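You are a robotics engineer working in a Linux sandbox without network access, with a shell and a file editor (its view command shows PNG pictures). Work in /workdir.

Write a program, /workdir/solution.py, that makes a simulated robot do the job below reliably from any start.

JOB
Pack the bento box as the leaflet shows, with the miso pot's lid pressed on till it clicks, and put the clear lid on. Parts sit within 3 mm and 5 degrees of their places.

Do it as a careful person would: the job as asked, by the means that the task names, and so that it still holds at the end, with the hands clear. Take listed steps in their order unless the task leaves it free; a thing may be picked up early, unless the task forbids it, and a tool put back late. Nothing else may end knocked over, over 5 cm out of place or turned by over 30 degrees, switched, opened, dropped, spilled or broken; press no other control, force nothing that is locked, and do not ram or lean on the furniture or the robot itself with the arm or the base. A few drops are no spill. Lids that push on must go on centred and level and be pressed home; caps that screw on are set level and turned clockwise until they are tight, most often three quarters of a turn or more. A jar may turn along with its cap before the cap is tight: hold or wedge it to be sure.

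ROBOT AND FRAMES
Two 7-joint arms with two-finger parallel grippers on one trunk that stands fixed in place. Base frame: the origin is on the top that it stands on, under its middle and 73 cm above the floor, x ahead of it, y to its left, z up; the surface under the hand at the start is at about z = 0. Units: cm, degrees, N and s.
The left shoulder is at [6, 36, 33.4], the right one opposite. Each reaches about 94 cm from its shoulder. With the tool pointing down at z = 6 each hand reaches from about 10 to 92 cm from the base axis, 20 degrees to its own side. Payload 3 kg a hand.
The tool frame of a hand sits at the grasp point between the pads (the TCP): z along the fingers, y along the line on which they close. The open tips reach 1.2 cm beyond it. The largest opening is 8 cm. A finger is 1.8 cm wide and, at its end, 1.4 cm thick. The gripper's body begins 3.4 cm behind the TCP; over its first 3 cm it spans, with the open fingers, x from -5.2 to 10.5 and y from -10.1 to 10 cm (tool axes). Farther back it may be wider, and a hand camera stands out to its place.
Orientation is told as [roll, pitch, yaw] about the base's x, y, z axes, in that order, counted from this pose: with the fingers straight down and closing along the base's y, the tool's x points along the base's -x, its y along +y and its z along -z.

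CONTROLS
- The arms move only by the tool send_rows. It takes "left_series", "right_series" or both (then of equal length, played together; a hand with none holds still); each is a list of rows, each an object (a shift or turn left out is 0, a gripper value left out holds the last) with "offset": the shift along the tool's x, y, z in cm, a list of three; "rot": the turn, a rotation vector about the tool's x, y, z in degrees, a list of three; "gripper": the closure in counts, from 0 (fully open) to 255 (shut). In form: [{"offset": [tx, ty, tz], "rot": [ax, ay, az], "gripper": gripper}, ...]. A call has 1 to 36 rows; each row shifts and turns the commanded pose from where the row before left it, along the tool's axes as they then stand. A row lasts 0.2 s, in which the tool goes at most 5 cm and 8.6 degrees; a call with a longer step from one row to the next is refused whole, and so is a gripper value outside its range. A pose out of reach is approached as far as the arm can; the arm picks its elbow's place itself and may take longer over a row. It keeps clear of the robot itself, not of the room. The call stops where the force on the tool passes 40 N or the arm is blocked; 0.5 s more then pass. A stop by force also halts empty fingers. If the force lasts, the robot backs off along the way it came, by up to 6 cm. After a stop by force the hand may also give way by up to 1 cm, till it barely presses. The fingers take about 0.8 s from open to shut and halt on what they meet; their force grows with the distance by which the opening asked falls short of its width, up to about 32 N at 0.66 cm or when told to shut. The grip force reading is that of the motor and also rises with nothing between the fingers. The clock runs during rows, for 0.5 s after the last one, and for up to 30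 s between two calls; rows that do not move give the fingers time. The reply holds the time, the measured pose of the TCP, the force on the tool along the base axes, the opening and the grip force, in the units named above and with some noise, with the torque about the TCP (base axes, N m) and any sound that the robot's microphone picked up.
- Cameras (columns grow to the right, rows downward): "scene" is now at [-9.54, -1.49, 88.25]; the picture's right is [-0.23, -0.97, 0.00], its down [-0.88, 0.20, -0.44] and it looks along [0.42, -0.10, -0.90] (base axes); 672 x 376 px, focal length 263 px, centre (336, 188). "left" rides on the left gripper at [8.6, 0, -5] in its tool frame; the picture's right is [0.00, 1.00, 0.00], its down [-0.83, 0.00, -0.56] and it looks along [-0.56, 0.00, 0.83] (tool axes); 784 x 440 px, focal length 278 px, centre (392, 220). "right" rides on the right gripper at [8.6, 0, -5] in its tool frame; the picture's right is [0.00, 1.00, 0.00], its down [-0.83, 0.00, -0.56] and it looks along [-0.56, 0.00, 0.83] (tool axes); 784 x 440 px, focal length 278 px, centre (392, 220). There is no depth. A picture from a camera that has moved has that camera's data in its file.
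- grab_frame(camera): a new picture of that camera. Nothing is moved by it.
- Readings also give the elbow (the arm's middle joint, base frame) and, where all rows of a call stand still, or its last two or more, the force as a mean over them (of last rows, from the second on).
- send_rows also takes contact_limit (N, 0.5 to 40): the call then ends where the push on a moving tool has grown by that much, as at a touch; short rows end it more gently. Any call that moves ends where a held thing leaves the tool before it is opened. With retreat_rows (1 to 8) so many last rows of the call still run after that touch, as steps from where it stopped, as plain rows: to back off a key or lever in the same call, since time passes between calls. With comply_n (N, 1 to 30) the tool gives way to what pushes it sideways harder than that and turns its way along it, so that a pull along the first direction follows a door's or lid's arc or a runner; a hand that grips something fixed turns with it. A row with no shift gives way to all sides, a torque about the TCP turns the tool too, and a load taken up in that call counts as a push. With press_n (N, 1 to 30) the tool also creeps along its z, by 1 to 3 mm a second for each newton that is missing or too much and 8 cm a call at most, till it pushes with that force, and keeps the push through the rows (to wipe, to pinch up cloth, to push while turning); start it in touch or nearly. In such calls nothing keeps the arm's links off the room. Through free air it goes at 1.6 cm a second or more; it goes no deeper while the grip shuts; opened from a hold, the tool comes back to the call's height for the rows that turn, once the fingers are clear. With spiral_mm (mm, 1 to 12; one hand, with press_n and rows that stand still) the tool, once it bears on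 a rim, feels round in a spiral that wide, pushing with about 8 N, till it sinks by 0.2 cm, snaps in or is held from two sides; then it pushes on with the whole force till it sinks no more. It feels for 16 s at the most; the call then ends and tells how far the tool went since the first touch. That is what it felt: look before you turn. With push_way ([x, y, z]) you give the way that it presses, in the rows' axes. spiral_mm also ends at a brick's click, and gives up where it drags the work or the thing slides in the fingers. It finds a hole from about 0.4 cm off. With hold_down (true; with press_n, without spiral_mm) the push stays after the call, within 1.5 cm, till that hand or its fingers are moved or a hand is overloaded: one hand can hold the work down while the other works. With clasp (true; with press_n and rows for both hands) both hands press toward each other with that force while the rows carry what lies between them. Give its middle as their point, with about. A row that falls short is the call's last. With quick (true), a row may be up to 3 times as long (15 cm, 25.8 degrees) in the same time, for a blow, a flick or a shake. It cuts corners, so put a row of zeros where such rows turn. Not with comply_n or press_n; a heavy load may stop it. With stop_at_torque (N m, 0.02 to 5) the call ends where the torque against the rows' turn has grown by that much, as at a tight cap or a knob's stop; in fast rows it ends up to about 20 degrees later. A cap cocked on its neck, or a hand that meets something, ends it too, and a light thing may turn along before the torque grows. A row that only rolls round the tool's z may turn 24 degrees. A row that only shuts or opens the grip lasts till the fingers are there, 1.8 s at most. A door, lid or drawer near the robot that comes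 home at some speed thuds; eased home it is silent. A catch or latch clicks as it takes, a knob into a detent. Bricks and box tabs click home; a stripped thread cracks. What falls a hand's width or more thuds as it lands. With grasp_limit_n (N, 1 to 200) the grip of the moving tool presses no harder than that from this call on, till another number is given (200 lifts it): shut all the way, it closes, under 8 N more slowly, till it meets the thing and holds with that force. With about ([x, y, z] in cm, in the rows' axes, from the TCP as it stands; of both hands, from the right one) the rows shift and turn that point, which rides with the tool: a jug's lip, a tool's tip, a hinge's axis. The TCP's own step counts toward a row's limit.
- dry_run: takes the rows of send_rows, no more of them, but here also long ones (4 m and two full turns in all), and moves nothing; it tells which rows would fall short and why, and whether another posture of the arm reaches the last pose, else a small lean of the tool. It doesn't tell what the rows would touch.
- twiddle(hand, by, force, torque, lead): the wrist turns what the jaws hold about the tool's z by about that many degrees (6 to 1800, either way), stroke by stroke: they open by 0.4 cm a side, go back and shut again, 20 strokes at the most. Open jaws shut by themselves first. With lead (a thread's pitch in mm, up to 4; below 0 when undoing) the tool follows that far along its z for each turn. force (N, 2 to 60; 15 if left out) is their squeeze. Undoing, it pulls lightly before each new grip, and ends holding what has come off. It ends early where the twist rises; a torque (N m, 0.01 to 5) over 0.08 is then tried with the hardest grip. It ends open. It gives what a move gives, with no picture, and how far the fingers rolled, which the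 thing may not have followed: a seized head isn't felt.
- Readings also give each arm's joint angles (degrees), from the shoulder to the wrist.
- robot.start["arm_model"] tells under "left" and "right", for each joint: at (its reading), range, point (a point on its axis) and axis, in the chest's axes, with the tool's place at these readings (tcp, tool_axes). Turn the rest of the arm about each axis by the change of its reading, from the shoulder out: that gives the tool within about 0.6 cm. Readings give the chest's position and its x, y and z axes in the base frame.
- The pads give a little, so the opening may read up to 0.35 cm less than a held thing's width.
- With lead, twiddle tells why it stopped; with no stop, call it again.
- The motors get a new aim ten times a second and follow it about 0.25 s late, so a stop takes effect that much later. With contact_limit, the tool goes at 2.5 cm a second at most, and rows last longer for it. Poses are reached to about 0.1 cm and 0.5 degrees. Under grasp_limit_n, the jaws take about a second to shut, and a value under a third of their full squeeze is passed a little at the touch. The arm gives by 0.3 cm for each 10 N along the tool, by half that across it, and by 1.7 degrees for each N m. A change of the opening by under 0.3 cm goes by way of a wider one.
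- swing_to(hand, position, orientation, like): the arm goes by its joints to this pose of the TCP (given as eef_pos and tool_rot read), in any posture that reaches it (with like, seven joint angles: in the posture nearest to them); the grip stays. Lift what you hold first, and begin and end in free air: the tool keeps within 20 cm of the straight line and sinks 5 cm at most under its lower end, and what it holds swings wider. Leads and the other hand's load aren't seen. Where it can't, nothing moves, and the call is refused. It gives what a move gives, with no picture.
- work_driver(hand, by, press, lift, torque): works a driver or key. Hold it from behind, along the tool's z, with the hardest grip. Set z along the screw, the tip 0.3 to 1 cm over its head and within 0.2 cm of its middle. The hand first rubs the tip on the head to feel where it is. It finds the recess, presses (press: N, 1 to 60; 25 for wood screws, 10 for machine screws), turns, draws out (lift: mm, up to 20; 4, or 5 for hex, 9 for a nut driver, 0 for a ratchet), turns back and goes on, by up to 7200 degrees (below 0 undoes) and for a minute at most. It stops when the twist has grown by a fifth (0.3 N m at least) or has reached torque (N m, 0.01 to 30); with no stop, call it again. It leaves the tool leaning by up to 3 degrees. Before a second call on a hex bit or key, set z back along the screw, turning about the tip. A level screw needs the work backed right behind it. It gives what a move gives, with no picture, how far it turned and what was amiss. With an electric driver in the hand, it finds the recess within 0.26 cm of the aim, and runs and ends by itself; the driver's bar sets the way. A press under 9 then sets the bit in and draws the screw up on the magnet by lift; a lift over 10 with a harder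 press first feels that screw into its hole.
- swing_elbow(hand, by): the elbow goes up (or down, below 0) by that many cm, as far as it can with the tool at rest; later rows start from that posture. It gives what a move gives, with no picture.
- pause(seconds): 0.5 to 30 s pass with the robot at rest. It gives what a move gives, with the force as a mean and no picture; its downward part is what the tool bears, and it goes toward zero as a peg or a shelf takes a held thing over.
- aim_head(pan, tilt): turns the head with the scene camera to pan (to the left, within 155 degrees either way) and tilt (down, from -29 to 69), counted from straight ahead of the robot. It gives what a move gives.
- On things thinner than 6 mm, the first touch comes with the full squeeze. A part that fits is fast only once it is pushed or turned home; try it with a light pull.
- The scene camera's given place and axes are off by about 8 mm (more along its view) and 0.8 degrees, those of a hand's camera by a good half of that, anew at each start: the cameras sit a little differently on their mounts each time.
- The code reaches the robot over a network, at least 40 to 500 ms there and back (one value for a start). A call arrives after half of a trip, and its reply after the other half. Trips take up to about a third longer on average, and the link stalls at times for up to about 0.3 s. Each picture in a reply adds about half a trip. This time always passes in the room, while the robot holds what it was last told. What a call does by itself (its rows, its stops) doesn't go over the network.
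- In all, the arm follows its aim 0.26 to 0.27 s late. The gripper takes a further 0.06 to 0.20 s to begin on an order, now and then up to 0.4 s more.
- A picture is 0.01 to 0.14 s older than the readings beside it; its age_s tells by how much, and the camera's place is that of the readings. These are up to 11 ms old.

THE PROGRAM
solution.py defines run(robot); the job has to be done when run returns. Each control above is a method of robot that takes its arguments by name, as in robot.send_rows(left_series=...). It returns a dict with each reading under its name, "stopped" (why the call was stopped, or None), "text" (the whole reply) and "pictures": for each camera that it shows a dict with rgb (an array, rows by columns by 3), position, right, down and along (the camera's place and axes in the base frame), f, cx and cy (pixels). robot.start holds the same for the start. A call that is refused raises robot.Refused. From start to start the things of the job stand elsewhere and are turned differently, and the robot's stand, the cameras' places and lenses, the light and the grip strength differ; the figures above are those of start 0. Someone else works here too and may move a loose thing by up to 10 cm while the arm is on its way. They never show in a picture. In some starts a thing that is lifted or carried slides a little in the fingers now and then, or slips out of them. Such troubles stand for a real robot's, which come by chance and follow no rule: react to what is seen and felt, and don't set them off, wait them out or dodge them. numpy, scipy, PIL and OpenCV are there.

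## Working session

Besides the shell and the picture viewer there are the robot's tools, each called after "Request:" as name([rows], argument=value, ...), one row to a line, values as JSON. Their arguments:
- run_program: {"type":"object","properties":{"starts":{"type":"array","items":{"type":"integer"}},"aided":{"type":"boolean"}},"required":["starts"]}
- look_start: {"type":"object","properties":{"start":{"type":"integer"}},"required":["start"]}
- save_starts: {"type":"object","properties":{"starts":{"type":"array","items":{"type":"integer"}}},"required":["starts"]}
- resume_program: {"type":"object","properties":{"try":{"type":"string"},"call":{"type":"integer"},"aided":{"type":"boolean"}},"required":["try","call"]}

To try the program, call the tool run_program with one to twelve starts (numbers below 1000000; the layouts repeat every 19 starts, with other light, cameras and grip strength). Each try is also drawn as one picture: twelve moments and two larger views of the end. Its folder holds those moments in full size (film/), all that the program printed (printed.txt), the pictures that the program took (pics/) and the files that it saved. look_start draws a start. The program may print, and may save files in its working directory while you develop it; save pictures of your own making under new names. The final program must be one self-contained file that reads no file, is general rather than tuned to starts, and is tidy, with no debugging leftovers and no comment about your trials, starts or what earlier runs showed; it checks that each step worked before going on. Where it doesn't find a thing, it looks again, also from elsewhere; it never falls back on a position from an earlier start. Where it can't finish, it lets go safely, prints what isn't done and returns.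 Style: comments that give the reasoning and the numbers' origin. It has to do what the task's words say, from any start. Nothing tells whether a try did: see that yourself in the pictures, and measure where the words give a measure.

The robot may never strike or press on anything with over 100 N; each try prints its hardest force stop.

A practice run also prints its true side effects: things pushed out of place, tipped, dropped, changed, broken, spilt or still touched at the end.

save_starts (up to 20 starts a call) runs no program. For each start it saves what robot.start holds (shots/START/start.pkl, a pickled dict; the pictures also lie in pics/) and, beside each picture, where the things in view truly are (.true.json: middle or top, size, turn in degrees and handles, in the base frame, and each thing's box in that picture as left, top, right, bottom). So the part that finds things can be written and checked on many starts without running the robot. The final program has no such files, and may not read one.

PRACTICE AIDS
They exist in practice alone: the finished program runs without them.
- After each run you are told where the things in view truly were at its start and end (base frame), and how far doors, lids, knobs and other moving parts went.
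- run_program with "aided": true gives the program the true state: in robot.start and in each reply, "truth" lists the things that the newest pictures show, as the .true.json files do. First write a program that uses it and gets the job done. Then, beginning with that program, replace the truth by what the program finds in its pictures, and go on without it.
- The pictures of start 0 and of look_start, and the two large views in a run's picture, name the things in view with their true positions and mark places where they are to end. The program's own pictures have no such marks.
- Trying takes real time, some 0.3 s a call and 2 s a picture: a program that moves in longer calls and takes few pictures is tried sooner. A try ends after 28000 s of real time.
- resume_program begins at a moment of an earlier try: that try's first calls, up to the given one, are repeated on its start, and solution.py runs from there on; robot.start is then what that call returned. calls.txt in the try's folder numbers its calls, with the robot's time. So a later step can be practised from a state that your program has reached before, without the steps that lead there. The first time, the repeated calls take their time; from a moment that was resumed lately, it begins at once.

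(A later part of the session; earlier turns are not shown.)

```bash
cd /workdir; cat src/20_vision.py; cat src/25_dev.py
```

```text
# ------------------------------------------------------------------ seeing

# Pictures are balanced so that the lit table has this colour, which makes rice white.
TABLE_COLOUR = np.array([0.89, 1.0, 0.95], np.float32)

# Colours as soft ranges (from none, to full, to full, to none) of hue, saturation, value.
ANY = (-999, -998, 998, 999)
PAINTS = {
    'dark': (ANY, ANY, (-2, -1, 0.32, 0.50)),
    'pitch': (ANY, ANY, (-2, -1, 0.13, 0.22)),
    'nori': (ANY, (-2, -1, 0.22, 0.31), (-2, -1, 0.38, 0.55)),
    'grey': (ANY, (-2, -1, 0.045, 0.08), (0.36, 0.52, 9, 10)),
    'blush': ((-55, -35, 45, 70), (-2, -1, 0.14, 0.22), (0.36, 0.52, 9, 10)),
    'red': ((-28, -14, 9, 16), (0.26, 0.42, 2, 3), (0.06, 0.14, 9, 10)),
    'sheen': ((-40, -25, 8, 16), (0.06, 0.12, 2, 3), (0.85, 1.05, 9, 10)),
    'scarlet': ((0, 4, 14, 20), (0.45, 0.60, 2, 3), (0.10, 0.22, 9, 10)),
    'brown': ((4, 11, 27, 33), (0.16, 0.28, 0.68, 0.80), (0.04, 0.10, 0.80, 1.0)),
    'meat': ((4, 11, 27, 33), (0.16, 0.28, 0.68, 0.80), (0.04, 0.10, 0.50, 0.66)),
    'orange': ((15, 21, 33, 38), (0.42, 0.62, 2, 3), (0.10, 0.22, 9, 10)),
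    'yellow': ((30, 36, 52, 62), (0.26, 0.40, 2, 3), (0.15, 0.30, 9, 10)),
    'green': ((60, 78, 125, 140), (0.20, 0.34, 2, 3), (0.05, 0.12, 9, 10)),
    'blue': ((200, 208, 232, 245), (0.46, 0.58, 2, 3), (0.10, 0.20, 9, 10)),
    'board': ((192, 200, 214, 222), (0.22, 0.30, 0.44, 0.52), (0.20, 0.32, 9, 10)),
    'table': ((70, 95, 165, 185), (0.04, 0.07, 0.16, 0.22), (0.35, 0.48, 9, 10)),
}
# White things turn pinkish in the light that the box's red floor throws back.
MIXTURES = {'white': ('grey', 'blush'), 'black': ('nori', 'pitch'), 'rice': ('white', 'black'),
            'lacquer': ('red', 'sheen')}


class View:
    """A hand camera's picture with its place in the room."""

    def __init__(self, picture, shift, mount, opening, load=0.0):
        self.raw = cv2.GaussianBlur(picture['rgb'].astype(np.float32), (0, 0), 0.7) + 1
        self.focal = picture['f']
        self.middle = np.array([picture['cx'], picture['cy']]) - 0.5   # as pixel indices
        self.given = (shift + picture['position'],
                      np.array([picture[k] for k in ('right', 'down', 'along')], float))
        self.opening, self.load = opening, load   # how far a held thing reaches past the TCP
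        self.rgb, self.hsv, self.paints = None, None, {}
        self.remount(mount)
        self.mask_fingers()

    def remount(self, mount):
        """`mount`: the camera's shift and turn from where it is said to be, in its own axes."""
        position, axes = self.given
        self.position = position + mount[:3] @ axes
        self.axes = Rotation.from_rotvec(mount[3:], degrees=True).as_matrix().T @ axes

    def balance(self, table):
        self.rgb = self.raw * (TABLE_COLOUR / np.float32(table))
        self.hsv = cv2.cvtColor(self.rgb, cv2.COLOR_RGB2HSV)
        self.hsv[..., 0] = (self.hsv[..., 0] + 60) % 360 - 60

    def project(self, points):
        seen = (points - self.position) @ self.axes.T
        pixels = self.middle + self.focal * seen[..., :2] / np.maximum(seen[..., 2:], 0.5)
        return np.clip(pixels, -9000, 9000)

    def mask_fingers(self):
        """Sets `clear`, which is 1 where the fingers and their load don't hide the room."""
        lean = np.radians(CAMERA_DOWN)
        in_tool = np.array([[0, 1, 0], [-np.cos(lean), 0, -np.sin(lean)],
                            [-np.sin(lean), 0, np.cos(lean)]])
        tool = self.given[1].T @ in_tool
        tcp = self.given[0] - tool @ CAMERA_MOUNT
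        clear = np.ones(self.raw.shape[:2], np.float32)
        # Each finger as two convex pieces, given by their sections (inner y, outer y, z).
        pieces = [[[x, side * (self.opening / 2 + y), z] for *ys, z in piece for y in ys for x in (-1, 1)]
                  for piece in (((0, 1.4, TIP), (0, 1.4, -0.6)), ((0, 1.4, -0.6), (1.5, 4.0, -4.5)))
                  for side in (-1, 1)]
        if self.load:
            pieces.append(list(product((-1.7, 1.7), (-self.opening / 2, self.opening / 2), (-0.5, self.load))))
        for corners in pieces:
            hull = cv2.convexHull(self.project(np.array(corners) @ tool.T + tcp).astype(np.int32))
            cv2.fillConvexPoly(clear, hull, 0)
        self.clear = cv2.erode(clear, np.ones((7, 7)), borderValue=0)

    def paint(self, name):
        """How much each pixel is of this colour, from 0 to 1."""
        if name not in self.paints:
            if name in ('light', 'shade'):
                # These have no bounds: any step of a fifth in brightness makes an edge.
                share = np.log(self.hsv[..., 2]) * (1.5 if name == 'light' else -1.5)
            elif name in MIXTURES:
                share = np.minimum(sum(self.paint(part) for part in MIXTURES[name]), 1)
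            else:
                share = 1
                for k, (a, b, c, d) in enumerate(PAINTS[name]):
                    value = self.hsv[..., k]
                    share = share * np.clip(np.minimum((value - a) / (b - a), (d - value) / (d - c)), 0, 1)
            self.paints[name] = share
        return self.paints[name]

    @staticmethod
    def sample(image, pixels):
        pixels = pixels.astype(np.float32)
        return cv2.remap(image, pixels[..., 0], pixels[..., 1], cv2.INTER_LINEAR)

    def from_above(self, image, xs, ys, z):
        """The picture as a map of the level z; rows follow x and columns y."""
        grid = np.stack(np.meshgrid(xs, ys, [z], indexing='ij'), -1)[:, :, 0]
        return self.sample(image, self.project(grid))


def ring(a, b, z, corner=None):
    """Points round a rectangle with rounded corners (a circle if none is given), at height z."""
    corner = a / 2 if corner is None else corner
    directions = heading(np.arange(3.75, 360, 7.5)).T
    points = np.sign(directions) * [a / 2 - corner, b / 2 - corner] + corner * directions
    if a > 10:
        # A long side may pass behind the camera; it needs points on its visible part.
        points = np.vstack(np.linspace(points, np.roll(points, 1, 0), 10, endpoint=False))
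    return np.c_[points, np.full(len(points), z)]


def turned(*profile):
    """Points on a round body, from (diameter, height) pairs."""
    return np.vstack([ring(width, width, z) for width, z in profile])


def ball(width, height):
    angles = np.radians(np.arange(-84, 90, 12))
    return turned(*zip(width * np.cos(angles), height / 2 * (1 + np.sin(angles))))


def slab(a, b, corner, low, high):
    return np.vstack([ring(a, b, low, corner), ring(a, b, high, corner)])


def loaf(*profile):
    """Points on a rice roll, from the (width, y) of its rounded square sections."""
    sections = [ring(width, width, y, 0.75) for width, y in profile]
    return np.vstack(sections)[:, [0, 2, 1]] + [0, 0, 1.5]


def rounded(a, b, corner, low, high):
    """The band from `low` to `high` outside (below 0: inside) a rounded rectangle's edge."""
    def inside(x, y):
        dx, dy = np.abs(x) - a / 2 + corner, np.abs(y) - b / 2 + corner
        beyond = np.hypot(np.maximum(dx, 0), np.maximum(dy, 0)) + np.minimum(np.maximum(dx, dy), 0) - corner
        return (beyond >= low) & (beyond <= high)
    return inside


def disc(low, high):
    return rounded(0, 0, 0, low, high)


def blob(paint, z, a, b=None, corner=None):
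    """The patches of a thing of one colour that stands free."""
    shape = (a, b or a, corner or a / 2)
    return [(paint, 1, z, rounded(*shape, -9, -0.15)), (paint, -0.8, z, rounded(*shape, 0.5, 1.1))]


def cup_look(paint):
    """Its floor may be filled, or mirror the lamp, so it is known by its wall alone."""
    return Look([(paint, 1, 1.8, disc(1.7, 2.15)), (paint, -0.8, 1.5, disc(2.75, 3.35))],
                [(paint, turned((3.9, 0), (4.7, 2.0)))], lumps=0.08)


def divider_look(length):
    """Its sides mirror the table, so it is known by its top edge alone."""
    return Look([('lacquer', 1, 3.8, rounded(length, 0.36, 0, -9, 0)),
                 ('lacquer', -0.5, 3.8, lambda x, y: (abs(abs(x) - length / 2 - 1.5) < 1) & (abs(y) < 0.4)),
                 ('lacquer', -0.5, 3.4, lambda x, y: (abs(x) < length / 2) & (abs(abs(y) - 1.8) < 0.3))],
                [('lacquer', ring(length, 0.4, 3.8, 0.01))])


# How each thing looks, as measured in close pictures. `patches` (colour, weight, height,
# region seen from above) find it roughly; `bodies` (colour, points of a convex body)
# give the outlines that are then fitted to the picture's edges. `plain` is the share of
# these outlines that shows, where bodies hide each other or the ground is of the same
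# colour, and `lumps` is how far the real outline strays from them.
Look = namedtuple('Look', 'patches bodies plain lumps', defaults=[1.0, 0.0])
LOOKS = {
    BOX: Look([('dark', 0.8, 4.8, rounded(24.4, 18.4, 0.8, -0.7, -0.1)),
               ('dark', -0.7, 4.0, rounded(24.4, 18.4, 0.8, 0.8, 1.6)),
               ('red', 0.4, 0.5, rounded(24.4, 18.4, 0.8, -9, -2))],
              [('dark', np.vstack([ring(23.8, 17.8, 0, 0.8), ring(24.42, 18.42, 4.55, 0.8),
                                   ring(24.3, 18.3, 4.68, 0.8)]))]),
    CLEAR_LID: Look([('dark', 0.7, 1.0, rounded(25.4, 19.4, 0, -0.45, 0)),
                     ('dark', 0.4, 3.0, rounded(6, 1.2, 0, -9, -0.1)),
                     ('dark', -0.7, 1.0, rounded(25.4, 19.4, 0, -2.4, -1.4)),
                     ('dark', -0.4, 1.0, rounded(25.4, 19.4, 0, 0.8, 1.4))],
                    [('dark', slab(25.35, 19.33, 0.01, 0, 1.27))]),
    LONG_DIVIDER: divider_look(23.4),
    SHORT_DIVIDER: divider_look(17.4),
    RICE: Look([('black', 0.5, 2.4, rounded(2.4, 1.7, 0, -9, 0)),
                ('white', 0.5, 2.4, lambda x, y: (abs(x) < 1.1) & (abs(y - 1.7) < 0.5)),
                ('white', 0.5, 2.4, lambda x, y: (abs(x) < 1.1) & (abs(y + 1.7) < 0.5)),
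                ('white', -0.5, 2.4, rounded(2.4, 1.7, 0, -9, 0)),
                ('rice', -0.4, 1.8, lambda x, y: (abs(x) < 1.5) & (abs(abs(y) - 3.3) < 0.4))],
               [('white', loaf((2.1, -2.36), (2.82, -2.06), (2.82, -1.0))),
                ('white', loaf((2.1, 2.36), (2.82, 2.06), (2.82, 1.0))),
                ('black', loaf((2.88, -0.98), (2.88, 0.98)))], 0.7, 0.08),
    OMELETTE: Look(blob('yellow', 1.5, 3.2, 4.8, 1.2),
                   [('yellow', slab(3.11, 4.7, 1.17, 0.04, 2.32))], lumps=0.13),
    SUSHI: Look([('white', 1.1, 2.6, disc(0.7, 1.3)), ('white', -0.9, 2.6, disc(1.7, 2.1)),
                 ('white', -0.2, 2.6, disc(0, 0.4)), ('brown', -0.6, 2.6, disc(0.6, 1.0))],
                [('light', turned((2.92, 2.55)))]),
    POT: Look([('brown', 0.6, 2.6, disc(0, 0.9)), ('white', 0.5, 2.6, disc(1.1, 1.4)),
               ('brown', -0.8, 2.6, disc(1.3, 1.8))],
              [('brown', turned((2.0, 2.58)))]),
    POT_LID: Look(blob('blue', 0.7, 3.1), [('blue', turned((3.06, 0), (3.06, 1.0)))]),
    GREEN_CUP: cup_look('green'),
    ORANGE_CUP: cup_look('orange'),
    TOMATO: Look(blob('scarlet', 1.3, 2.9), [('scarlet', ball(2.82, 2.55))]),
    MEATBALL: Look([('meat', 1.15, 1.4, disc(0, 1.3)), ('meat', -0.4, 1.4, disc(1.95, 2.55))],
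                   [('shade', ball(3.0, 2.75))], 0.85, 0.13),
}


def likeness(view, part, pose):
    """How well the colours at a pose agree with the part's patches: about 1 at best."""
    reach = max(part.size[:2]) / 2 + 2.6
    x, y = np.mgrid[-reach:reach:0.17, -reach:reach:0.17]
    score = 0.0
    for paint, weight, z, inside in LOOKS[part].patches:
        within = inside(x, y)
        pixels = view.project(placed(pose, np.c_[x[within], y[within], np.full(within.sum(), z)]))
        seen = view.sample(view.clear, pixels[None])
        score += weight * (view.sample(view.paint(paint), pixels[None]) * seen).sum() / max(seen.sum(), 0.3 * seen.size)
    return score


def matches(view, part, middle, radius, foot):
    """Rough poses of `part` within `radius` of a place, the likeliest first."""
    large = part.size[0] > 10
    cell = 0.3 if large else 0.2
    half = int((np.hypot(*part.size[:2]) / 2 + 2.2) / cell)
    steps = np.arange(-int(radius / cell) - half, int(radius / cell) + half + 1) * cell
    dx, dy = np.mgrid[-half:half + 1, -half:half + 1] * cell
    patches = LOOKS[part].patches
    maps = [view.from_above(view.paint(paint) * view.clear, middle[0] + steps, middle[1] + steps, foot + z)
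            for paint, _, z, _ in patches]
    best = np.full((len(steps), len(steps)), -9.0, np.float32)
    best_yaw = np.zeros_like(best)
    for yaw in np.arange(-180, 0, 3 if large else 10) if part.period == 180 else [-90]:
        c, s = heading(yaw)
        score = 0
        for image, (_, weight, _, inside) in zip(maps, patches):
            kernel = inside(c * dx + s * dy, c * dy - s * dx).astype(np.float32)
            score = score + cv2.filter2D(image, -1, kernel * (weight / max(kernel.sum(), 1)))
        best_yaw[score > best] = yaw
        best = np.maximum(best, score)
    best[np.hypot(*np.meshgrid(steps, steps)) > radius] = -9
    found = []
    while len(found) < 8 and best.max() > 0.3:
        i, j = np.unravel_index(best.argmax(), best.shape)
        found.append(np.array([middle[0] + steps[i], middle[1] + steps[j], foot, best_yaw[i, j]]))
        cv2.circle(best, (int(j), int(i)), int(2.2 / cell), -9, -1)
    return found


def outline(view, pose, body):
    """Points of a convex body along its outline, 3 pixels apart, with outward normals."""
    body = body[(placed(pose, body) - view.position) @ view.axes[2] > 2]
    if len(body) < 3:
        return np.zeros((0, 3)), np.zeros((0, 2))
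    pixels = view.project(placed(pose, body))
    order = cv2.convexHull(pixels.astype(np.float32), returnPoints=False)[:, 0]
    order = np.append(order, order[0])
    sides = np.diff(pixels[order], axis=0)
    lengths = np.hypot(*sides.T) + 1e-9
    run = np.append(0, np.cumsum(lengths))
    stops = np.linspace(0, run[-1], int(max(run[-1] / 3, 24)), endpoint=False)
    k = np.searchsorted(run, stops, side='right') - 1
    share = ((stops - run[k]) / lengths[k])[:, None]
    points = body[order[k]] * (1 - share) + body[order[k + 1]] * share
    within = (np.abs(view.project(placed(pose, points)) - view.middle) < view.middle).all(1)
    return points[within], (sides[k] / lengths[k, None])[within, ::-1] * [1, -1]


# For each visible point of an outline: the point, the outline's normal and the picture's
# edge that was found along it. `visible` also lists the points that found none.
Edges = namedtuple('Edges', 'view points normals pixels visible')


def find_edges(view, pose, bodies, reach):
    """Looks up to `reach` cm to both sides of the outlines for where their colour ends."""
    parts = [[np.zeros((0, n)) for n in (3, 2, 2, 3)]]
    for paint, body in bodies:
        points, normals = outline(view, pose, body)
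        if not len(points):
            continue
        pixels = view.project(placed(pose, points))
        span = np.clip(reach * pixels_per_cm(view, pose), 2.5, 30)
        offsets = np.arange(-np.ceil(span) - 2.5, np.ceil(span) + 2.6, 0.5)
        lines = pixels[:, None] + normals[:, None] * offsets[:, None]
        colours, share = view.sample(view.rgb, lines), view.sample(view.paint(paint), lines)
        visible = view.sample(view.clear, lines[:, len(offsets) // 2 - 4:][:, :9]).min(1) > 0.5
        if paint == 'dark':
            # Black lacquer has dashes of light along its edges, and its walls mirror the
            # table: take the darkest of neighbouring lines, and the upper edges alone.
            colours = minimum_filter1d(colours, 7, axis=0, mode='wrap')
            share = -minimum_filter1d(-share, 7, axis=0, mode='wrap')
            visible &= points[:, 2] > 0.9 * body[:, 2].max()
        step = np.linalg.norm(colours[:, 2:] - colours[:, :-2], axis=2)[:, 3:-3]
        strength = step * np.clip(share[:, :-8] - share[:, 8:], 0, 1)
        offsets = offsets[4:-4]
        k = (strength * np.exp(-0.5 * (offsets / span) ** 2))[:, 1:-1].argmax(1) + 1
        rows = np.arange(len(k))
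        good = (strength[rows, k] > 0.012) & (share[rows, k] - share[rows, k + 8] > 0.3)
        # The edge is the middle of the steepest stretch next to that place.
        near = np.abs(np.arange(len(offsets)) - k[:, None]) <= 3
        weights = np.maximum(step * near - 0.6 * (step * near).max(1, keepdims=True), 0) + 1e-12
        shift = weights @ offsets / weights.sum(1)
        keep = good & visible
        parts.append((points[keep], normals[keep], (pixels + normals * shift[:, None])[keep], points[visible]))
    return Edges(view, *map(np.vstack, zip(*parts)))


def misfit(edges, pose):
    """Pixels by which the outline at this pose misses each edge."""
    return ((edges.view.project(placed(pose, edges.points)) - edges.pixels) * edges.normals).sum(1)


def pixels_per_cm(view, pose):
    return view.focal / np.linalg.norm(view.position - pose[:3])


def support(edges, pose, part, strict=True):
    """The share of the visible outline that lies on an edge of the picture.

    A frame's long sides still fit when it has slid along them, so strictly
    its sides and its ends are counted apart, and the worse of them tells.
    """
    slack = max(1.5, 1.5 * LOOKS[part].lumps * pixels_per_cm(edges.view, pose))
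    close = edges.points[np.abs(misfit(edges, pose)) < slack]
    if not (strict and part in (BOX, CLEAR_LID)):
        return min(len(close) / max(len(edges.visible), 1) / LOOKS[part].plain, 1)
    ends = [np.abs(points[:, 0]) - np.abs(points[:, 1]) > 3 for points in (close, edges.visible)]
    return min((ends[0] == end).sum() / max((ends[1] == end).sum(), 20) for end in (True, False))


def fit(view, part, pose, free=(0, 1, 3), reach=0.6, strict=True):
    """Moves the `free` numbers of a pose till the outlines lie on the picture's edges.

    Gives the pose and its support.
    """
    pose, free, look = np.array(pose, float), list(free), LOOKS[part]
    for reach in (reach, reach * 0.6, min(reach * 0.35, 0.2), 0.15):
        edges = find_edges(view, pose, look.bodies, max(reach, 2 * look.lumps))
        if len(edges.points) < 10:
            return pose, 0.0

        def residuals(change):
            moved = pose.copy()
            moved[free] += change
            # The small pull keeps in place what the visible edges leave open.
            return np.append(misfit(edges, moved), 0.2 * change)
        scale = max(0.5 + 3 * (reach - 0.15), look.lumps * pixels_per_cm(view, pose))
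        pose[free] += least_squares(residuals, np.zeros(len(free)), loss='cauchy',
                                    f_scale=scale, max_nfev=12).x
    return pose, support(edges, pose, part, strict)


def filling_turn(view, pose):
    """A sushi roll's yaw: the way from its green filling to its orange one. None if unseen."""
    steps = np.arange(-0.9, 0.91, 0.05)
    offsets = np.stack(np.meshgrid(steps, steps, indexing='ij'), -1)
    colour = view.from_above(view.rgb, pose[0] + steps, pose[1] + steps, pose[2] + 2.57)
    warmth = (colour[..., 0] - colour[..., 1]) / (colour.max() + 1e-6)
    middles = []
    for side in (-warmth, warmth):
        weight = np.maximum(side - side.max() / 2, 0)
        if not side.max() > 0.06:
            return None
        middles.append(np.tensordot(weight, offsets) / weight.sum())
    return bearing(middles[1] - middles[0])


def between_ends(view, part, pose):
    """A divider's pose slid to midway between its ends. None unless both are seen.

    Glare can pale an end too much for `fit`, but it stays redder than the table.
    """
    shifts, falls = np.arange(-3, 3.01, 0.02), []
    for end in (-1, 1):
        line = np.c_[end * part.size[0] / 2 + shifts, 0 * shifts, 0 * shifts + part.size[2]]
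        pixels = view.project(placed(pose, line))[None]
        red, green, _ = view.sample(view.rgb, pixels)[0].T + 1e-3
        fall = -end * gaussian_filter1d((red - green) / (red + green), 5, order=1)
        falls.append(np.maximum(fall, 0) * view.sample(view.clear, pixels)[0])
    both = np.sqrt(falls[0] * falls[1])
    return compose(pose, np.array([shifts[both.argmax()], 0, 0, 0])) if both.max() > 0.004 else None


def table_colour(view, known=None):
    """The lit table's colour in this picture: the commonest tint on the work area.

    Once a camera's tint is known, only the brightness is measured again.
    """
    colours = view.from_above(view.raw * view.clear[..., None],
                              np.arange(8, 56, 0.5), np.arange(-48, 48, 0.5), 0).reshape(-1, 3)
    colours = colours[colours.min(1) > 25]
    tints = np.log(colours[:, [0, 2]] / colours[:, [1]])
    if known is None:
        counts, reds, blues = np.histogram2d(*tints.T, bins=60, range=[[-0.6, 0.6]] * 2)
        i, j = np.unravel_index(cv2.GaussianBlur(counts, (0, 0), 1).argmax(), counts.shape)
        tint = np.array([reds[i], blues[j]]) + 0.01
    else:
        tint = np.log(known[[0, 2]] / known[1])
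    table = colours[np.hypot(*(tints - tint).T) < 0.04]
    if len(table) < 100:
        return known
    lit = np.median(table[table[:, 1] >= np.median(table[:, 1])], axis=0)
    return lit if known is None else known * lit[1] / known[1]


def calibrate(views, box):
    """The camera's true mount, from pictures of the box taken with the hand turned.

    Gives the mount, the box's pose and how well the worst picture agrees with both.
    """
    mount = np.zeros(6)
    poses = [fit(view, BOX, box, free=(0, 1, 2, 3), reach=1.5)[0] for view in views]
    for reach in (0.2, 0.2, 0.15):
        found = [find_edges(view, pose, LOOKS[BOX].bodies, reach) for view, pose in zip(views, poses)]

        def residuals(x):
            for view in views:
                view.remount(x[:6])
            return np.concatenate([misfit(edges, np.array([x[6], x[7], 0, x[8]])) for edges in found]
                                  + [0.5 * x[:6]])
        x = np.r_[mount, box[[0, 1, 3]]]
        for scale in (4, 0.5):
            x = least_squares(residuals, x, loss='cauchy', f_scale=scale, max_nfev=25).x
        residuals(x)
        mount, box = x[:6], np.array([x[6], x[7], 0, x[8]])
        poses = [box] * len(views)
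    for view in views:
        view.mask_fingers()
    return mount, box, min(support(edges, box, BOX, strict=False) for edges in found)


import pickle,sys,traceback
np.set_printoptions(suppress=True,precision=2,linewidth=250)
TRACE=open('trace.txt','w',buffering=1)
NOTES=open('notes.txt','w',buffering=1)
def note(*a): print(*[('%.2f'%x if isinstance(x,float) else x) for x in a if x is not None],file=NOTES)
class Dev:
    def __init__(s): s.log=[];s.T=None;s.tag=None;s.calls=0;s.clock=0
    def wrap(s,robot):
        class R:
            Refused=robot.Refused;start=robot.start
            def __getattr__(_,n):
                def call(**k):
                    s.calls+=1;r=getattr(robot,n)(**k);s.clock=r.get('clock',s.clock)
                    try:
                        fr=[x.name for x in traceback.extract_stack()[-8:-1] if x.name not in('_send','move','<listcomp>','<genexpr>')][-3:];me=sys._getframe(1).f_locals.get('self');me=me if isinstance(me,Arm) else me.arm;sd=me.side
                        if n=='dry_run': print(s.calls,n,sd,'/'.join(fr),r['text'][:600].replace('\n',' | '),file=TRACE)
                        elif n!='grab_frame':
                            at=np.r_[r[sd+'_eef_pos'],r[sd+'_tool_rot'][::-1]];e=at-me.aim;e[3]=wrap(e[3])
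                            print(s.calls,'t%.0f'%s.clock,n[:5],sd[0],'/'.join(fr),'n%d'%len(k.get(sd+'_series',[])),'at',at.round(1),'e',e,'o%.2f'%r[sd+'_opening'],'F',np.round(r[sd+'_wrist_force'],1),'J',np.round(r[sd+'_joint angles']).astype(int),s.extra(r,300),file=TRACE)
                    except Exception as x: print(s.calls,n,'trace failed',repr(x),file=TRACE)
                    if n=='grab_frame':
                        s.T=r.get('truth');f=sys._getframe(1);P=f.f_locals['self'];a=P.arm
                        names=[x.name for x in traceback.extract_stack()[-6:-1] if x.name not in('look','look_from','look_down_on','<listcomp>','mark')]
                        s.log.append(dict(tag=s.tag or names[-1],side=a.side,truth=s.T or [],at=a.at,opening=a.opening,holding=a.holding,mount=P.mounts.get(a.side),shift=a.camera_shift,box=P.box,call=s.calls,colour=P.colours.get(a.side),things=[(t.part.name,t.pose.copy()) for t in P.things]));s.tag=None
                        pickle.dump(s.log,open('log.pkl','wb'));note('   [pic %d call %d t %.0f %s]'%(len(s.log)-1,s.calls,s.clock,s.log[-1]['tag']))
                    elif 'heard' in r.get('text','') or (r.get('stopped') and 'as much as was asked' not in r.get('text','')): note('   <%d>'%s.calls,s.extra(r))
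                    return r
                return call
        return R()
    def extra(s,a,n=110):
        t=a['text'] if isinstance(a,dict) else a.text
        return ' | '.join(l[:n].replace('; the commanded pose is now the measured one','') for l in t.split('\n') if not l.startswith(('left','right','chest','head','clock','truth','stops so far')))
    def true(s,part,near):
        c=[t for t in s.T or [] if t['name']==part.name]
        if not c: return None,None
        t=min(c,key=lambda t:apart(t['centre'],near));return np.array([*t['centre'][:2],t['foot_top_z'][0],t['yaw']],float),t
    def error(s,part,pose):
        p,t=s.true(part,pose)
        if p is None: return None
        e=pose-p;e[3]=wrap(e[3],part.period) if part.period else 0
        return 'err %s'%e+(' tilt %d'%t['tilt'] if t['tilt']>1 else '')
    def slide(s,arm,part,held):
        p,t=s.true(part,arm.at)
        if p is None: return None
        e=relative(arm.at[:4],p)-held;e[3]=wrap(e[3],part.period) if part.period else 0
        return 'slide %s tilt %d'%(e,t['tilt'])
    def result(s,part,pose,place,box):
        p,t=s.true(part,pose);b,_=s.true(BOX,pose)
        if p is None or b is None: return None
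        b[3]=-90+wrap(b[3]+90,180);b[3]=np.clip(box[3],b[3]-.5,b[3]+.5);e=relative(b,p)-place;e[3]=wrap(e[3],part.period) if part.period else 0
        return '%s tilt %d top %.1f'%(e,t['tilt'],t['foot_top_z'][1])
    def mark(s,P,tag): s.tag=tag;P.look()
DEV=Dev()
```

```bash
cd /workdir; sed -n 1,470p src/30_job.py
```

```text
# ------------------------------------------------------------------ gripping

# tool: the tool's pose; width: of the thing between the fingers; opening: before closing.
Grip = namedtuple('Grip', 'arm tool width opening')
HOVER = 4.6   # the last look is taken from this far above a grip


def clearance(tool, opening, obstacles):
    """Least distance between the hand and the obstacles' points, or the board's level."""
    axes, blocks = tool_axes(*tool[3:]), hand_blocks(opening)
    lowest = tool[2] + np.minimum(blocks[:3, 0] * axes[2], blocks[:3, 1] * axes[2]).sum(1).min()
    points = (obstacles[np.hypot(*(obstacles[:, :2] - tool[:2]).T) < 15] - tool[:3]) @ axes
    points[:, 1] = np.abs(points[:, 1])
    beyond = np.maximum(blocks[:, None, 0] - points, points - blocks[:, None, 1])
    gaps = np.linalg.norm(np.maximum(beyond, 0), axis=2) + np.minimum(beyond.max(2), 0)
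    return min(gaps.min(initial=9.0), lowest - BOARD)


def wall_points(part, pose, inset=0.0):
    """Points all over a thing's sides."""
    a, b, height = np.array(part.size) - [2 * inset, 2 * inset, 0]
    if part is CLEAR_LID:
        height = 1.3
    if part.period == 180:
        corners = np.array([[a, b], [-a, b], [-a, -b], [a, -b], [a, b]]) / 2
        edge = np.vstack([np.linspace(p, q, int(apart(p, q) / 0.6) + 2)
                          for p, q in zip(corners, corners[1:])])
    else:
        edge = heading(np.arange(0, 360, 15)).T * a / 2
    return placed(pose, np.vstack([np.c_[edge, np.full(len(edge), z)] for z in np.arange(height, 0, -1.0)]))


def covers(part, pose, point, margin=0.0):
    """Whether a point lies within a thing's outline, seen from above."""
    x, y = relative(pose, np.r_[point[:2], 0, 0])[:2]
    if part.period != 180:
        return np.hypot(x, y) < part.size[0] / 2 + margin
    return abs(x) < part.size[0] / 2 + margin and abs(y) < part.size[1] / 2 + margin


def tool_to_put(goal, held, like):
    """The tool's pose, near `like`, that brings a thing held at `held` (in its frame) to `goal`."""
    tool = np.r_[compose(goal, relative(held, np.zeros(4))), like[4:]]
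    tool[3] = like[3] + wrap(tool[3] - like[3])
    return tool


# ------------------------------------------------------------------ the table

# Places from which the hand's camera looks down to search the table; the first
# three take in all of it, the others look past what the fingers may have hidden.
STATIONS = [(38, -5, 40), (40, -33, 34), (31, 20, 34),
            (46, 8, 34), (38, 28, 30), (46, -18, 32), (28, -32, 32), (22, 8, 30), (48, -40, 36)]
# Things that are easily told go first; a doubtful one can't then be taken to lie on them.
SEARCH_ORDER = (CLEAR_LID, POT_LID, GREEN_CUP, ORANGE_CUP, OMELETTE, SUSHI, RICE, POT,
                LONG_DIVIDER, SHORT_DIVIDER, TOMATO, MEATBALL)
SURE = 0.4    # likeness times the outline's support, above which a thing counts as seen


class Table:
    """What is where, as seen by the hands' cameras."""

    def __init__(self, robot):
        self.robot = robot
        self.arms = {side: Arm(robot, side) for side in ('right', 'left')}
        self.mounts, self.colours = {}, {}
        self.arm = None      # the one at work; the other waits out of its way
        self.box = None
        self.things = []

    def look(self, load=3.3):
        arm = self.arm
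        picture = self.robot.grab_frame(camera=arm.side)['pictures'][arm.side]
        view = View(picture, arm.camera_shift, self.mounts.get(arm.side, np.zeros(6)), arm.opening, load * arm.holding)
        self.colours[arm.side] = table_colour(view, self.colours.get(arm.side))
        if self.colours[arm.side] is None:
            raise Trouble('the table is not to be seen')
        view.balance(self.colours[arm.side])
        return view

    def look_from(self, x, y, z, yaw=0.0, pitch=CAMERA_DOWN):
        """Looks with the camera there, or as near to that as the arm gets with ease."""
        arm = self.arm
        tool = tool_for_camera(x, y, z, yaw, pitch)
        tool[3] = arm.yaw_for(tool, yaw)
        arm.travel(arm.eased(tool), opening=None if arm.holding else 8)
        return self.look()

    def look_down_on(self, place, z, pitch=24.0):
        """Looks straight down on a place, with as little turning of the hand as will do.

        At the usual pitch the place shows well clear of the fingers.
        """
        arm = self.arm
        if arm.holding:
            # A load is kept level, so the camera stands back instead.
            back = (z - RIM) * np.tan(np.radians(25.5 - arm.aim[4]))
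            return self.look_from(*place[:2] - back * heading(arm.aim[3]), z, *arm.aim[3:5])

        def awkwardness(yaw):
            tool = tool_for_camera(*place[:2], z, yaw, pitch)
            return (abs(yaw - arm.aim[3]) + 60 * max(0, 3 - arm.ease(tool))
                    + 60 * max(0, 12 - arm.base_gap(tool)) + 20 * max(0, tool[0] - 48))
        yaws = [arm.aim[3], *arm.sign * np.arange(0.0, 181, 45)]
        return self.look_from(*place[:2], z, min(yaws, key=awkwardness), pitch)

    def use(self, arm):
        if arm is self.arm:
            return
        for other in self.arms.values():
            if other is not arm:
                other.park()
        self.arm = arm
        if self.box is None:
            # The hand starts above the leaflet, which stands 26 cm high.
            arm.move(raised(arm.aim, max(arm.aim[2], 34)))
        elif arm.side not in self.mounts:
            self.calibrate()

    def calibrate(self):
        """Finds how the camera really sits on the hand: it may be off by up to 1 cm.

        Shifted views tell the camera's turn, turned views its shift.
        """
        s = self.arm.sign
        for _ in range(3):
            views = [self.look_from(self.box[0] + dx, self.box[1] + dy, *rest) for dx, dy, *rest in (
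                (3, 14 * s, 27), (3, -14 * s, 27), (-6, 0, 20, 0, 0),
                (0, -11 * s, 19, 90 * s, 0), (9, 0, 20, 180 * s, 0))]
            mount, box, agreement = calibrate(views, self.box)
            note('calibrated', self.arm.side, mount, box, agreement)  # DEV
            # The box may have been moved between the pictures; one more has to bear them out.
            if agreement > 0.4:
                self.mounts[self.arm.side] = mount
                self.set_box(box)
                self.locate_box()
                if apart(box, self.box) < 0.25:
                    return
            else:
                self.find_box()
        raise Trouble('the box does not keep still enough to set the camera by')

    def packed(self, part):
        return next((thing for thing in self.things if thing.part is part and thing.place is not None), None)

    def seat(self, part):
        """The packed thing that `part` belongs in or on, if any."""
        return self.packed(SEATS[part][0]) if part in SEATS else None

    def foot_height(self, view, part, pose):
        """What a thing stands on: its seat, the box's floor, the rack, the board or the table."""
        if part in (BOX, CLEAR_LID):
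            return 0.0
        if self.seat(part) and apart(self.seat(part).pose, pose) < 1.5:
            return FLOOR + SEATS[part][1]
        if covers(BOX, self.box, pose):
            return FLOOR
        if part in DIVIDERS:
            return RACK
        around = view.project(pose[:3] * [1, 1, 0] + ring(*np.add(part.size[:2], 1.6), BOARD))[None]
        board, table = (view.sample(view.paint(paint), around).sum() for paint in ('board', 'table'))
        return BOARD if board > table else 0.0

    @staticmethod
    def measure(view, part, pose):
        """Fits a thing that is near `pose`. Gives its pose, and how sure it is to be there."""
        pose, agreement = fit(view, part, pose, (0, 1, 3) if part.period == 180 else (0, 1))
        if part is SUSHI:
            turn = filling_turn(view, pose)
            if turn is None:
                return pose, 0.0
            pose[3] += wrap(turn - pose[3])
        return pose, agreement * min(likeness(view, part, pose), 1)

    def candidates(self, view, part, middle, radius):
        """(sureness, pose) of all that looks like `part` near a place, the surest first."""
        level = {BOX: 0, CLEAR_LID: 0, LONG_DIVIDER: RACK, SHORT_DIVIDER: RACK}.get(part, BOARD / 2)
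        found = []
        for pose in matches(view, part, middle, radius, level):
            foot = self.foot_height(view, part, pose)
            ray = pose[:3] + [0, 0, part.size[2] * 0.7] - view.position
            pose[:3] += ray * (foot - level) / ray[2]
            pose, sureness = self.measure(view, part, pose)
            found.append((sureness, pose))
        return sorted(found, key=lambda entry: -entry[0])

    def taken(self, part, pose, but=None):
        """Whether this place is known to hold another thing that `part` doesn't stack with."""
        stacks = [{top, seat} for top, (seat, _) in SEATS.items()]
        return any(covers(thing.part, thing.pose, pose, 0.5) or covers(part, pose, thing.pose)
                   for thing in self.things
                   if thing is not but and not (thing.place is not None and {part, thing.part} in stacks))

    def believable(self, sureness, pose):
        """The box's walls mirror things, so it takes more to believe in one there."""
        return sureness > SURE + 0.15 * covers(BOX, self.box, pose, 1.0)

    def find_box(self):
        for station in STATIONS:
            view = self.look_from(*station)
            for pose in matches(view, BOX, view.position, 22, 0)[:2]:
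                # Till the camera is set, the box may seem 1 cm too high or too low.
                pose, agreement = fit(view, BOX, pose, (0, 1, 2, 3), 1.0)
                if agreement * likeness(view, BOX, pose) > 0.65:
                    self.set_box(pose * [1, 1, 0, 1])
                    return
        raise Trouble('the box is not to be found')

    def set_box(self, pose):
        """The box is the same both ways round; its x axis is taken to point to the right."""
        pose[3] = -90 + wrap(pose[3] + 90, 180)
        for thing in self.things:
            if covers(BOX, self.box, thing.pose):
                thing.pose = compose(pose, relative(self.box, thing.pose))
        self.box = pose

    def see_box(self, view):
        """Measures the box again. Tells whether the picture showed it well."""
        pose, sureness = fit(view, BOX, self.box, reach=0.5)
        if sureness < 0.55:
            for sureness, pose in self.candidates(view, BOX, self.box, 13)[:1]:
                sureness -= 0.1
        note('   box', pose - self.box, sureness, DEV.error(BOX, pose))  # DEV
        if sureness >= 0.55:
            self.set_box(pose)
        return sureness >= 0.55

    def locate_box(self):
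        """Measures the box with all of its rim in view, looking again if it has moved."""
        low = 31 if self.arm.holding else 26
        for z in (low, low + 9, low + 2):
            before = self.box
            if (self.see_box(self.look_down_on(self.box, z, CAMERA_DOWN))
                    and apart(before, self.box) < 2 and z < low + 9):
                return
        self.find_box()

    def box_still(self, view):
        """Whether a close, slanting picture (good to 0.2 cm) shows the box where it was."""
        pose, agreement = fit(view, BOX, self.box, reach=0.5, strict=False)
        note('   box still?', pose - self.box, agreement, DEV.error(BOX, self.box))  # DEV
        return agreement > 0.45 and apart(pose, self.box) < 0.3 and abs(pose[3] - self.box[3]) < 1.3

    def survey(self):
        """Finds all that is still to be packed, looking from one station after another."""
        wanted = [part for part, _ in LEAFLET]
        self.things = [thing for thing in self.things if thing.place is not None]
        for thing in self.things:
            wanted.remove(thing.part)
        views = [self.look_from(*station) for station in STATIONS[:2]]
        for station in STATIONS[2:]:
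            views.append(self.look_from(*station))
            for part in SEARCH_ORDER:
                found = [entry for view in views if part in wanted
                         for entry in self.candidates(view, part, view.position, 0.75 * view.position[2])]
                for sureness, pose in sorted(found, key=lambda entry: -entry[0]):
                    if part in wanted and not self.taken(part, pose) and self.believable(sureness, pose):
                        self.things.append(Thing(part, pose))
                        wanted.remove(part)
                        note('found', part.name, pose, sureness, DEV.error(part, pose))  # DEV
            if not wanted:
                return
            views = []
        raise Trouble('not found: ' + ', '.join(part.name for part in wanted))

    def seek(self, view, thing, radius):
        """(sureness, pose) of the best match for a thing near its last place that is not another thing."""
        return next((entry for entry in self.candidates(view, thing.part, thing.pose, radius)
                     if not self.taken(thing.part, entry[1], thing)), (0.0, thing.pose))

    def see(self, view, thing, radius=13.0):
        """Measures a thing again, where it was or else near by. Tells whether it was seen."""
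        part = thing.part
        pose, sureness = self.measure(view, part, thing.pose)
        if sureness < SURE + 0.15:
            other = self.seek(view, thing, radius)
            if other[0] > sureness + 0.1:
                sureness, pose = other
        note('   see', part.name, pose, '%.2f' % sureness, DEV.error(part, pose))  # DEV
        if sureness > SURE:
            pose[3] = thing.pose[3] + (wrap(pose[3] - thing.pose[3], part.period) if part.period else 0)
            thing.pose = pose
        return sureness > SURE

    def inspect(self, thing):
        """Measures the box, then a thing in it from straight above. Tells whether it was seen."""
        self.locate_box()
        # The lamp may glare in one picture, so the next is taken from a little aside.
        for shift, z in (((0, 0), 18), ((1.5, 1.5), 21), ((-1.5, -1.5), 17), ((0, 0), 24)):
            view = self.look_down_on(thing.pose[:2] + shift, z)
            if self.see(view, thing, 2.0):
                # The rim in the same picture cancels the arm's error, but the part
                # of it that shows from so near is too small to be trusted far.
                rim, agreement = fit(view, BOX, self.box, reach=0.2)
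                note('   rim', rim - self.box, agreement)  # DEV
                if agreement > 0.3 and apart(rim, self.box) < 0.2 and abs(rim[3] - self.box[3]) < 0.6:
                    thing.pose = compose(self.box, relative(rim, thing.pose))
                return True
        return False

    def find(self, thing):
        """Looks for a thing that is not where it was: from above that place, then all over."""
        thing.place = None
        self.locate_box()
        sureness, pose = self.seek(self.look_down_on(thing.pose, 27), thing, 20)
        note('   FIND', thing.part.name, pose, sureness, DEV.error(thing.part, pose))  # DEV
        if self.believable(sureness, pose):
            thing.pose = pose
        else:
            self.survey()

    def obstacles(self, but):
        return np.vstack([wall_points(BOX, self.box), wall_points(BOX, self.box, 0.4)]
                         + [wall_points(thing.part, thing.pose) for thing in self.things if thing is not but])

    def free_spots(self, thing):
        """Poses on the board or table, with room all round, where a thing can be set down."""
        view = self.look_from(32, 18, 30, self.arm.sign * 45.0)
        xs, ys = np.arange(12, 48, 0.25), np.arange(-30, 40, 0.25)
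        spots = []
        for paint, z in (('board', BOARD), ('table', 0.0)):
            bare = cv2.blur(view.from_above(view.paint(paint) * view.clear, xs, ys, z), (3, 3)) > 0.5
            room = cv2.distanceTransform(np.pad(bare, 1).astype(np.uint8), cv2.DIST_L2, 5)[1:-1, 1:-1] * 0.25
            spots += [np.array([xs[i], ys[j], z, self.box[3]])
                      for i, j in np.argwhere(room[::6, ::6] > 3.6) * 6]
        return spots


# ------------------------------------------------------------------ the job

class Packer(Table):

    def __init__(self, robot):
        super().__init__(robot)
        self.origin = None     # the grip by which the load was taken up
        self.capped = False    # whether the pot's lid has clicked

    def grips(self, arm, thing, pitches):
        """Ways for this arm to grip a thing from above, clear of all else."""
        part, pose = thing.part, thing.pose
        obstacles = self.obstacles(thing)
        tight = covers(BOX, self.box, pose)
        if part is CLEAR_LID:
            turns = {turn: (6.0, 1.2)[turn % 180 == 0] for turn in (0, 90, 180, 270)}
        elif part.period == 180:
            turns = {turn: part.size[turn % 180 == 0] for turn in (0, 90, 180, 270)}
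        else:
            turns = {turn: part.size[1] for turn in range(0, 360, 15)}
        # In the box there may be room only for a shallower, narrower grip.
        sizes = [(bite, spare) for bite in np.arange(part.bite, 0.24, -0.15)[:9 if tight else 1]
                 for spare in ((2.0,) if part is CLEAR_LID else (1.4, 0.8, 0.45))]
        for pitch, (turn, width) in product(pitches, turns.items()):
            for bite, spare in sizes if width < 7 else []:
                height = part.size[2] - bite + TIP * np.cos(np.radians(pitch))
                tool = np.r_[compose(pose, np.array([0, 0, height, turn])), pitch, 0]
                tool[:2] += heading(tool[3]) * 0.8 * np.sin(np.radians(pitch))
                tool[3] = arm.yaw_for(tool, tool[3])
                if min(arm.ease(tool), arm.ease(raised(tool, TRAVEL + 1)), arm.base_gap(tool) - 9.5) < 0:
                    break
                shifted = (tool + np.r_[shift * heading(tool[3] + 90), 0, 0, 0, 0]
                           for shift in ((0, 0.1, -0.1, 0.2, -0.2) if tight else (0,)))
                tool = next((t for t in shifted if clearance(t, width + spare, obstacles) > 0.11), None)
                if tool is not None:
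                    yield Grip(arm, tool, width, width + spare)
                    break

    def puts(self, grip, thing, goal):
        """Poses of the tool that set the thing at `goal`, the fingers closing across the box."""
        part, held = thing.part, relative(grip.tool[:4], thing.pose)
        if part.period == 0:
            yaws = [goal[3] + held[3], goal[3] + held[3] + 180]
        elif part is CLEAR_LID or part in DIVIDERS or abs(wrap(held[3], 180)) < 1:
            yaws = [goal[3], goal[3] + 180][:360 // part.period]
        else:
            yaws = []
        if part is OMELETTE and yaws:
            yaws = [thing.pose[3] + wrap(goal[3] - thing.pose[3], 180)]
        for yaw in yaws:
            tool = tool_to_put(np.append(goal[:3], yaw), held, grip.tool)
            tool[3] = grip.arm.yaw_for(tool, tool[3])
            yield tool

    def effort(self, grip, put):
        """How awkward a grip and its put are; infinite if out of reach."""
        arm, tool = grip.arm, grip.tool
        ease = min(arm.ease(pose) for pose in (tool, put, raised(put, max(put[2], TRAVEL + 1))))
        if ease < 0:
            return np.inf
        cost = (60 * (arm.side == 'left') + 2 * abs(tool[4]) - 30 * (grip.opening - grip.width)
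                + 60 * max(0, 2 - ease) + 30 * max(0, 11.5 - arm.base_gap(tool))
                + 0.2 * abs(put[3] - tool[3]) + 0.2 * abs(put[3] - 90 * arm.sign))
        # Beyond the box stands the leaflet: there the hand's long side is kept
        # parallel to it, and the camera toward the robot.
        if tool[0] > self.box[0] + 10 and abs(tool[1] - self.box[1]) < 24 and tool[2] < 3:
            cost += 1.5 * abs(wrap(tool[3]))
        return cost

    def choose(self, options):
        """The easiest of the (grip, put) options that the robot confirms to be in reach."""
        ranked = sorted(((self.effort(*option), k) for k, option in enumerate(options)))
        for cost, k in ranked[:20]:
            grip, put = options[k]
            if cost < np.inf:
                arm = grip.arm
                self.use(arm)
                if arm.can_follow(*arm.route(arm.aim, grip.tool), *arm.route(grip.tool, put)):
                    return grip, put
                note('   no', arm.side, grip.tool, put, arm.base_gap(grip.tool))  # DEV
        return None

    def plan(self, thing, goal):
        """A grip, where to bring it, and whether that is the goal or a stop on the way."""
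        part = thing.part
        pitches = (0, 15, 25, 33, 40) if part is CLEAR_LID else (0,)
        choice = self.choose([(grip, put) for arm in self.arms.values()
                              for grip in self.grips(arm, thing, pitches)
                              for put in self.puts(grip, thing, goal)])
        if choice:
            return *choice, True
        # No upright hand gets both ends. It is fetched with a leaning one, and set
        # down, square to the box, at a spot that both hands reach upright.
        spots = sorted(self.free_spots(thing), key=lambda spot: apart(spot, thing.pose) + 3 * sum(
            max(0, 3 - arm.ease(np.r_[spot[:2], TRAVEL + 1, 90 * arm.sign, 0, 0])) * 10 for arm in self.arms.values()))
        obstacles, options = self.obstacles(thing), []
        for arm in self.arms.values():
            for grip in self.grips(arm, thing, (0, -10, -18, -25, -31, 15, 30, 40)):
                held = relative(grip.tool[:4], thing.pose)
                for spot in spots[:12:3]:
                    put = tool_to_put(spot if part.period else np.append(spot[:3], thing.pose[3]), held, grip.tool)
                    put[3] = arm.yaw_for(put, put[3])
                    if clearance(put, grip.opening, obstacles) > 0.3:
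                        options.append((grip, put))
                        break
        choice = self.choose(options)
        if not choice:
            raise Trouble(f'the {part.name} is out of reach')
        return *choice, False

    def sight(self, thing, grip):
        """Brings the hand over a thing. Gives the grip's pose, or None if the thing has moved."""
        arm, part, planned = self.arm, thing.part, thing.pose.copy()
        # A long thing, or one in the box, shows well only from above; the close
        # look then just has to tell that nothing has moved since.
        large, boxed = part.size[0] > 10, covers(BOX, self.box, planned)
        seen = True
        if part in DIVIDERS:
            view = self.look_from(planned[0] - 3.5, planned[1], 24, wrap(planned[3] + 90, 180), 14)
            pose = between_ends(view, part, thing.pose) if self.see(view, thing) else None
            seen = pose is not None
            if seen:
                thing.pose = pose
                note('   ends', DEV.error(part, pose))  # DEV
        elif large:
            seen = self.see(self.look_from(*planned[:2], 24, wrap(planned[3] + 90, 180)), thing)
        elif boxed:
            seen = self.inspect(thing)
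        if seen and apart(thing.pose, planned) < 1.0:
            tool = tool_to_put(thing.pose, relative(grip.tool[:4], planned), grip.tool)
            if not arm.travel(raised(tool, max(tool[2] + HOVER, 7.2)), opening=grip.opening):
                arm.lift_elbow(0)
                return None
            view = self.look()
            if large:
                pose, agreement = fit(view, part, thing.pose, reach=0.3)
                note('   hover', relative(thing.pose, pose), agreement)  # DEV
                seen = agreement > 0.25 and abs(relative(thing.pose, pose)[1]) < 0.3
            elif not boxed:
                seen = self.see(view, thing)
        if not seen:
            self.find(thing)
```

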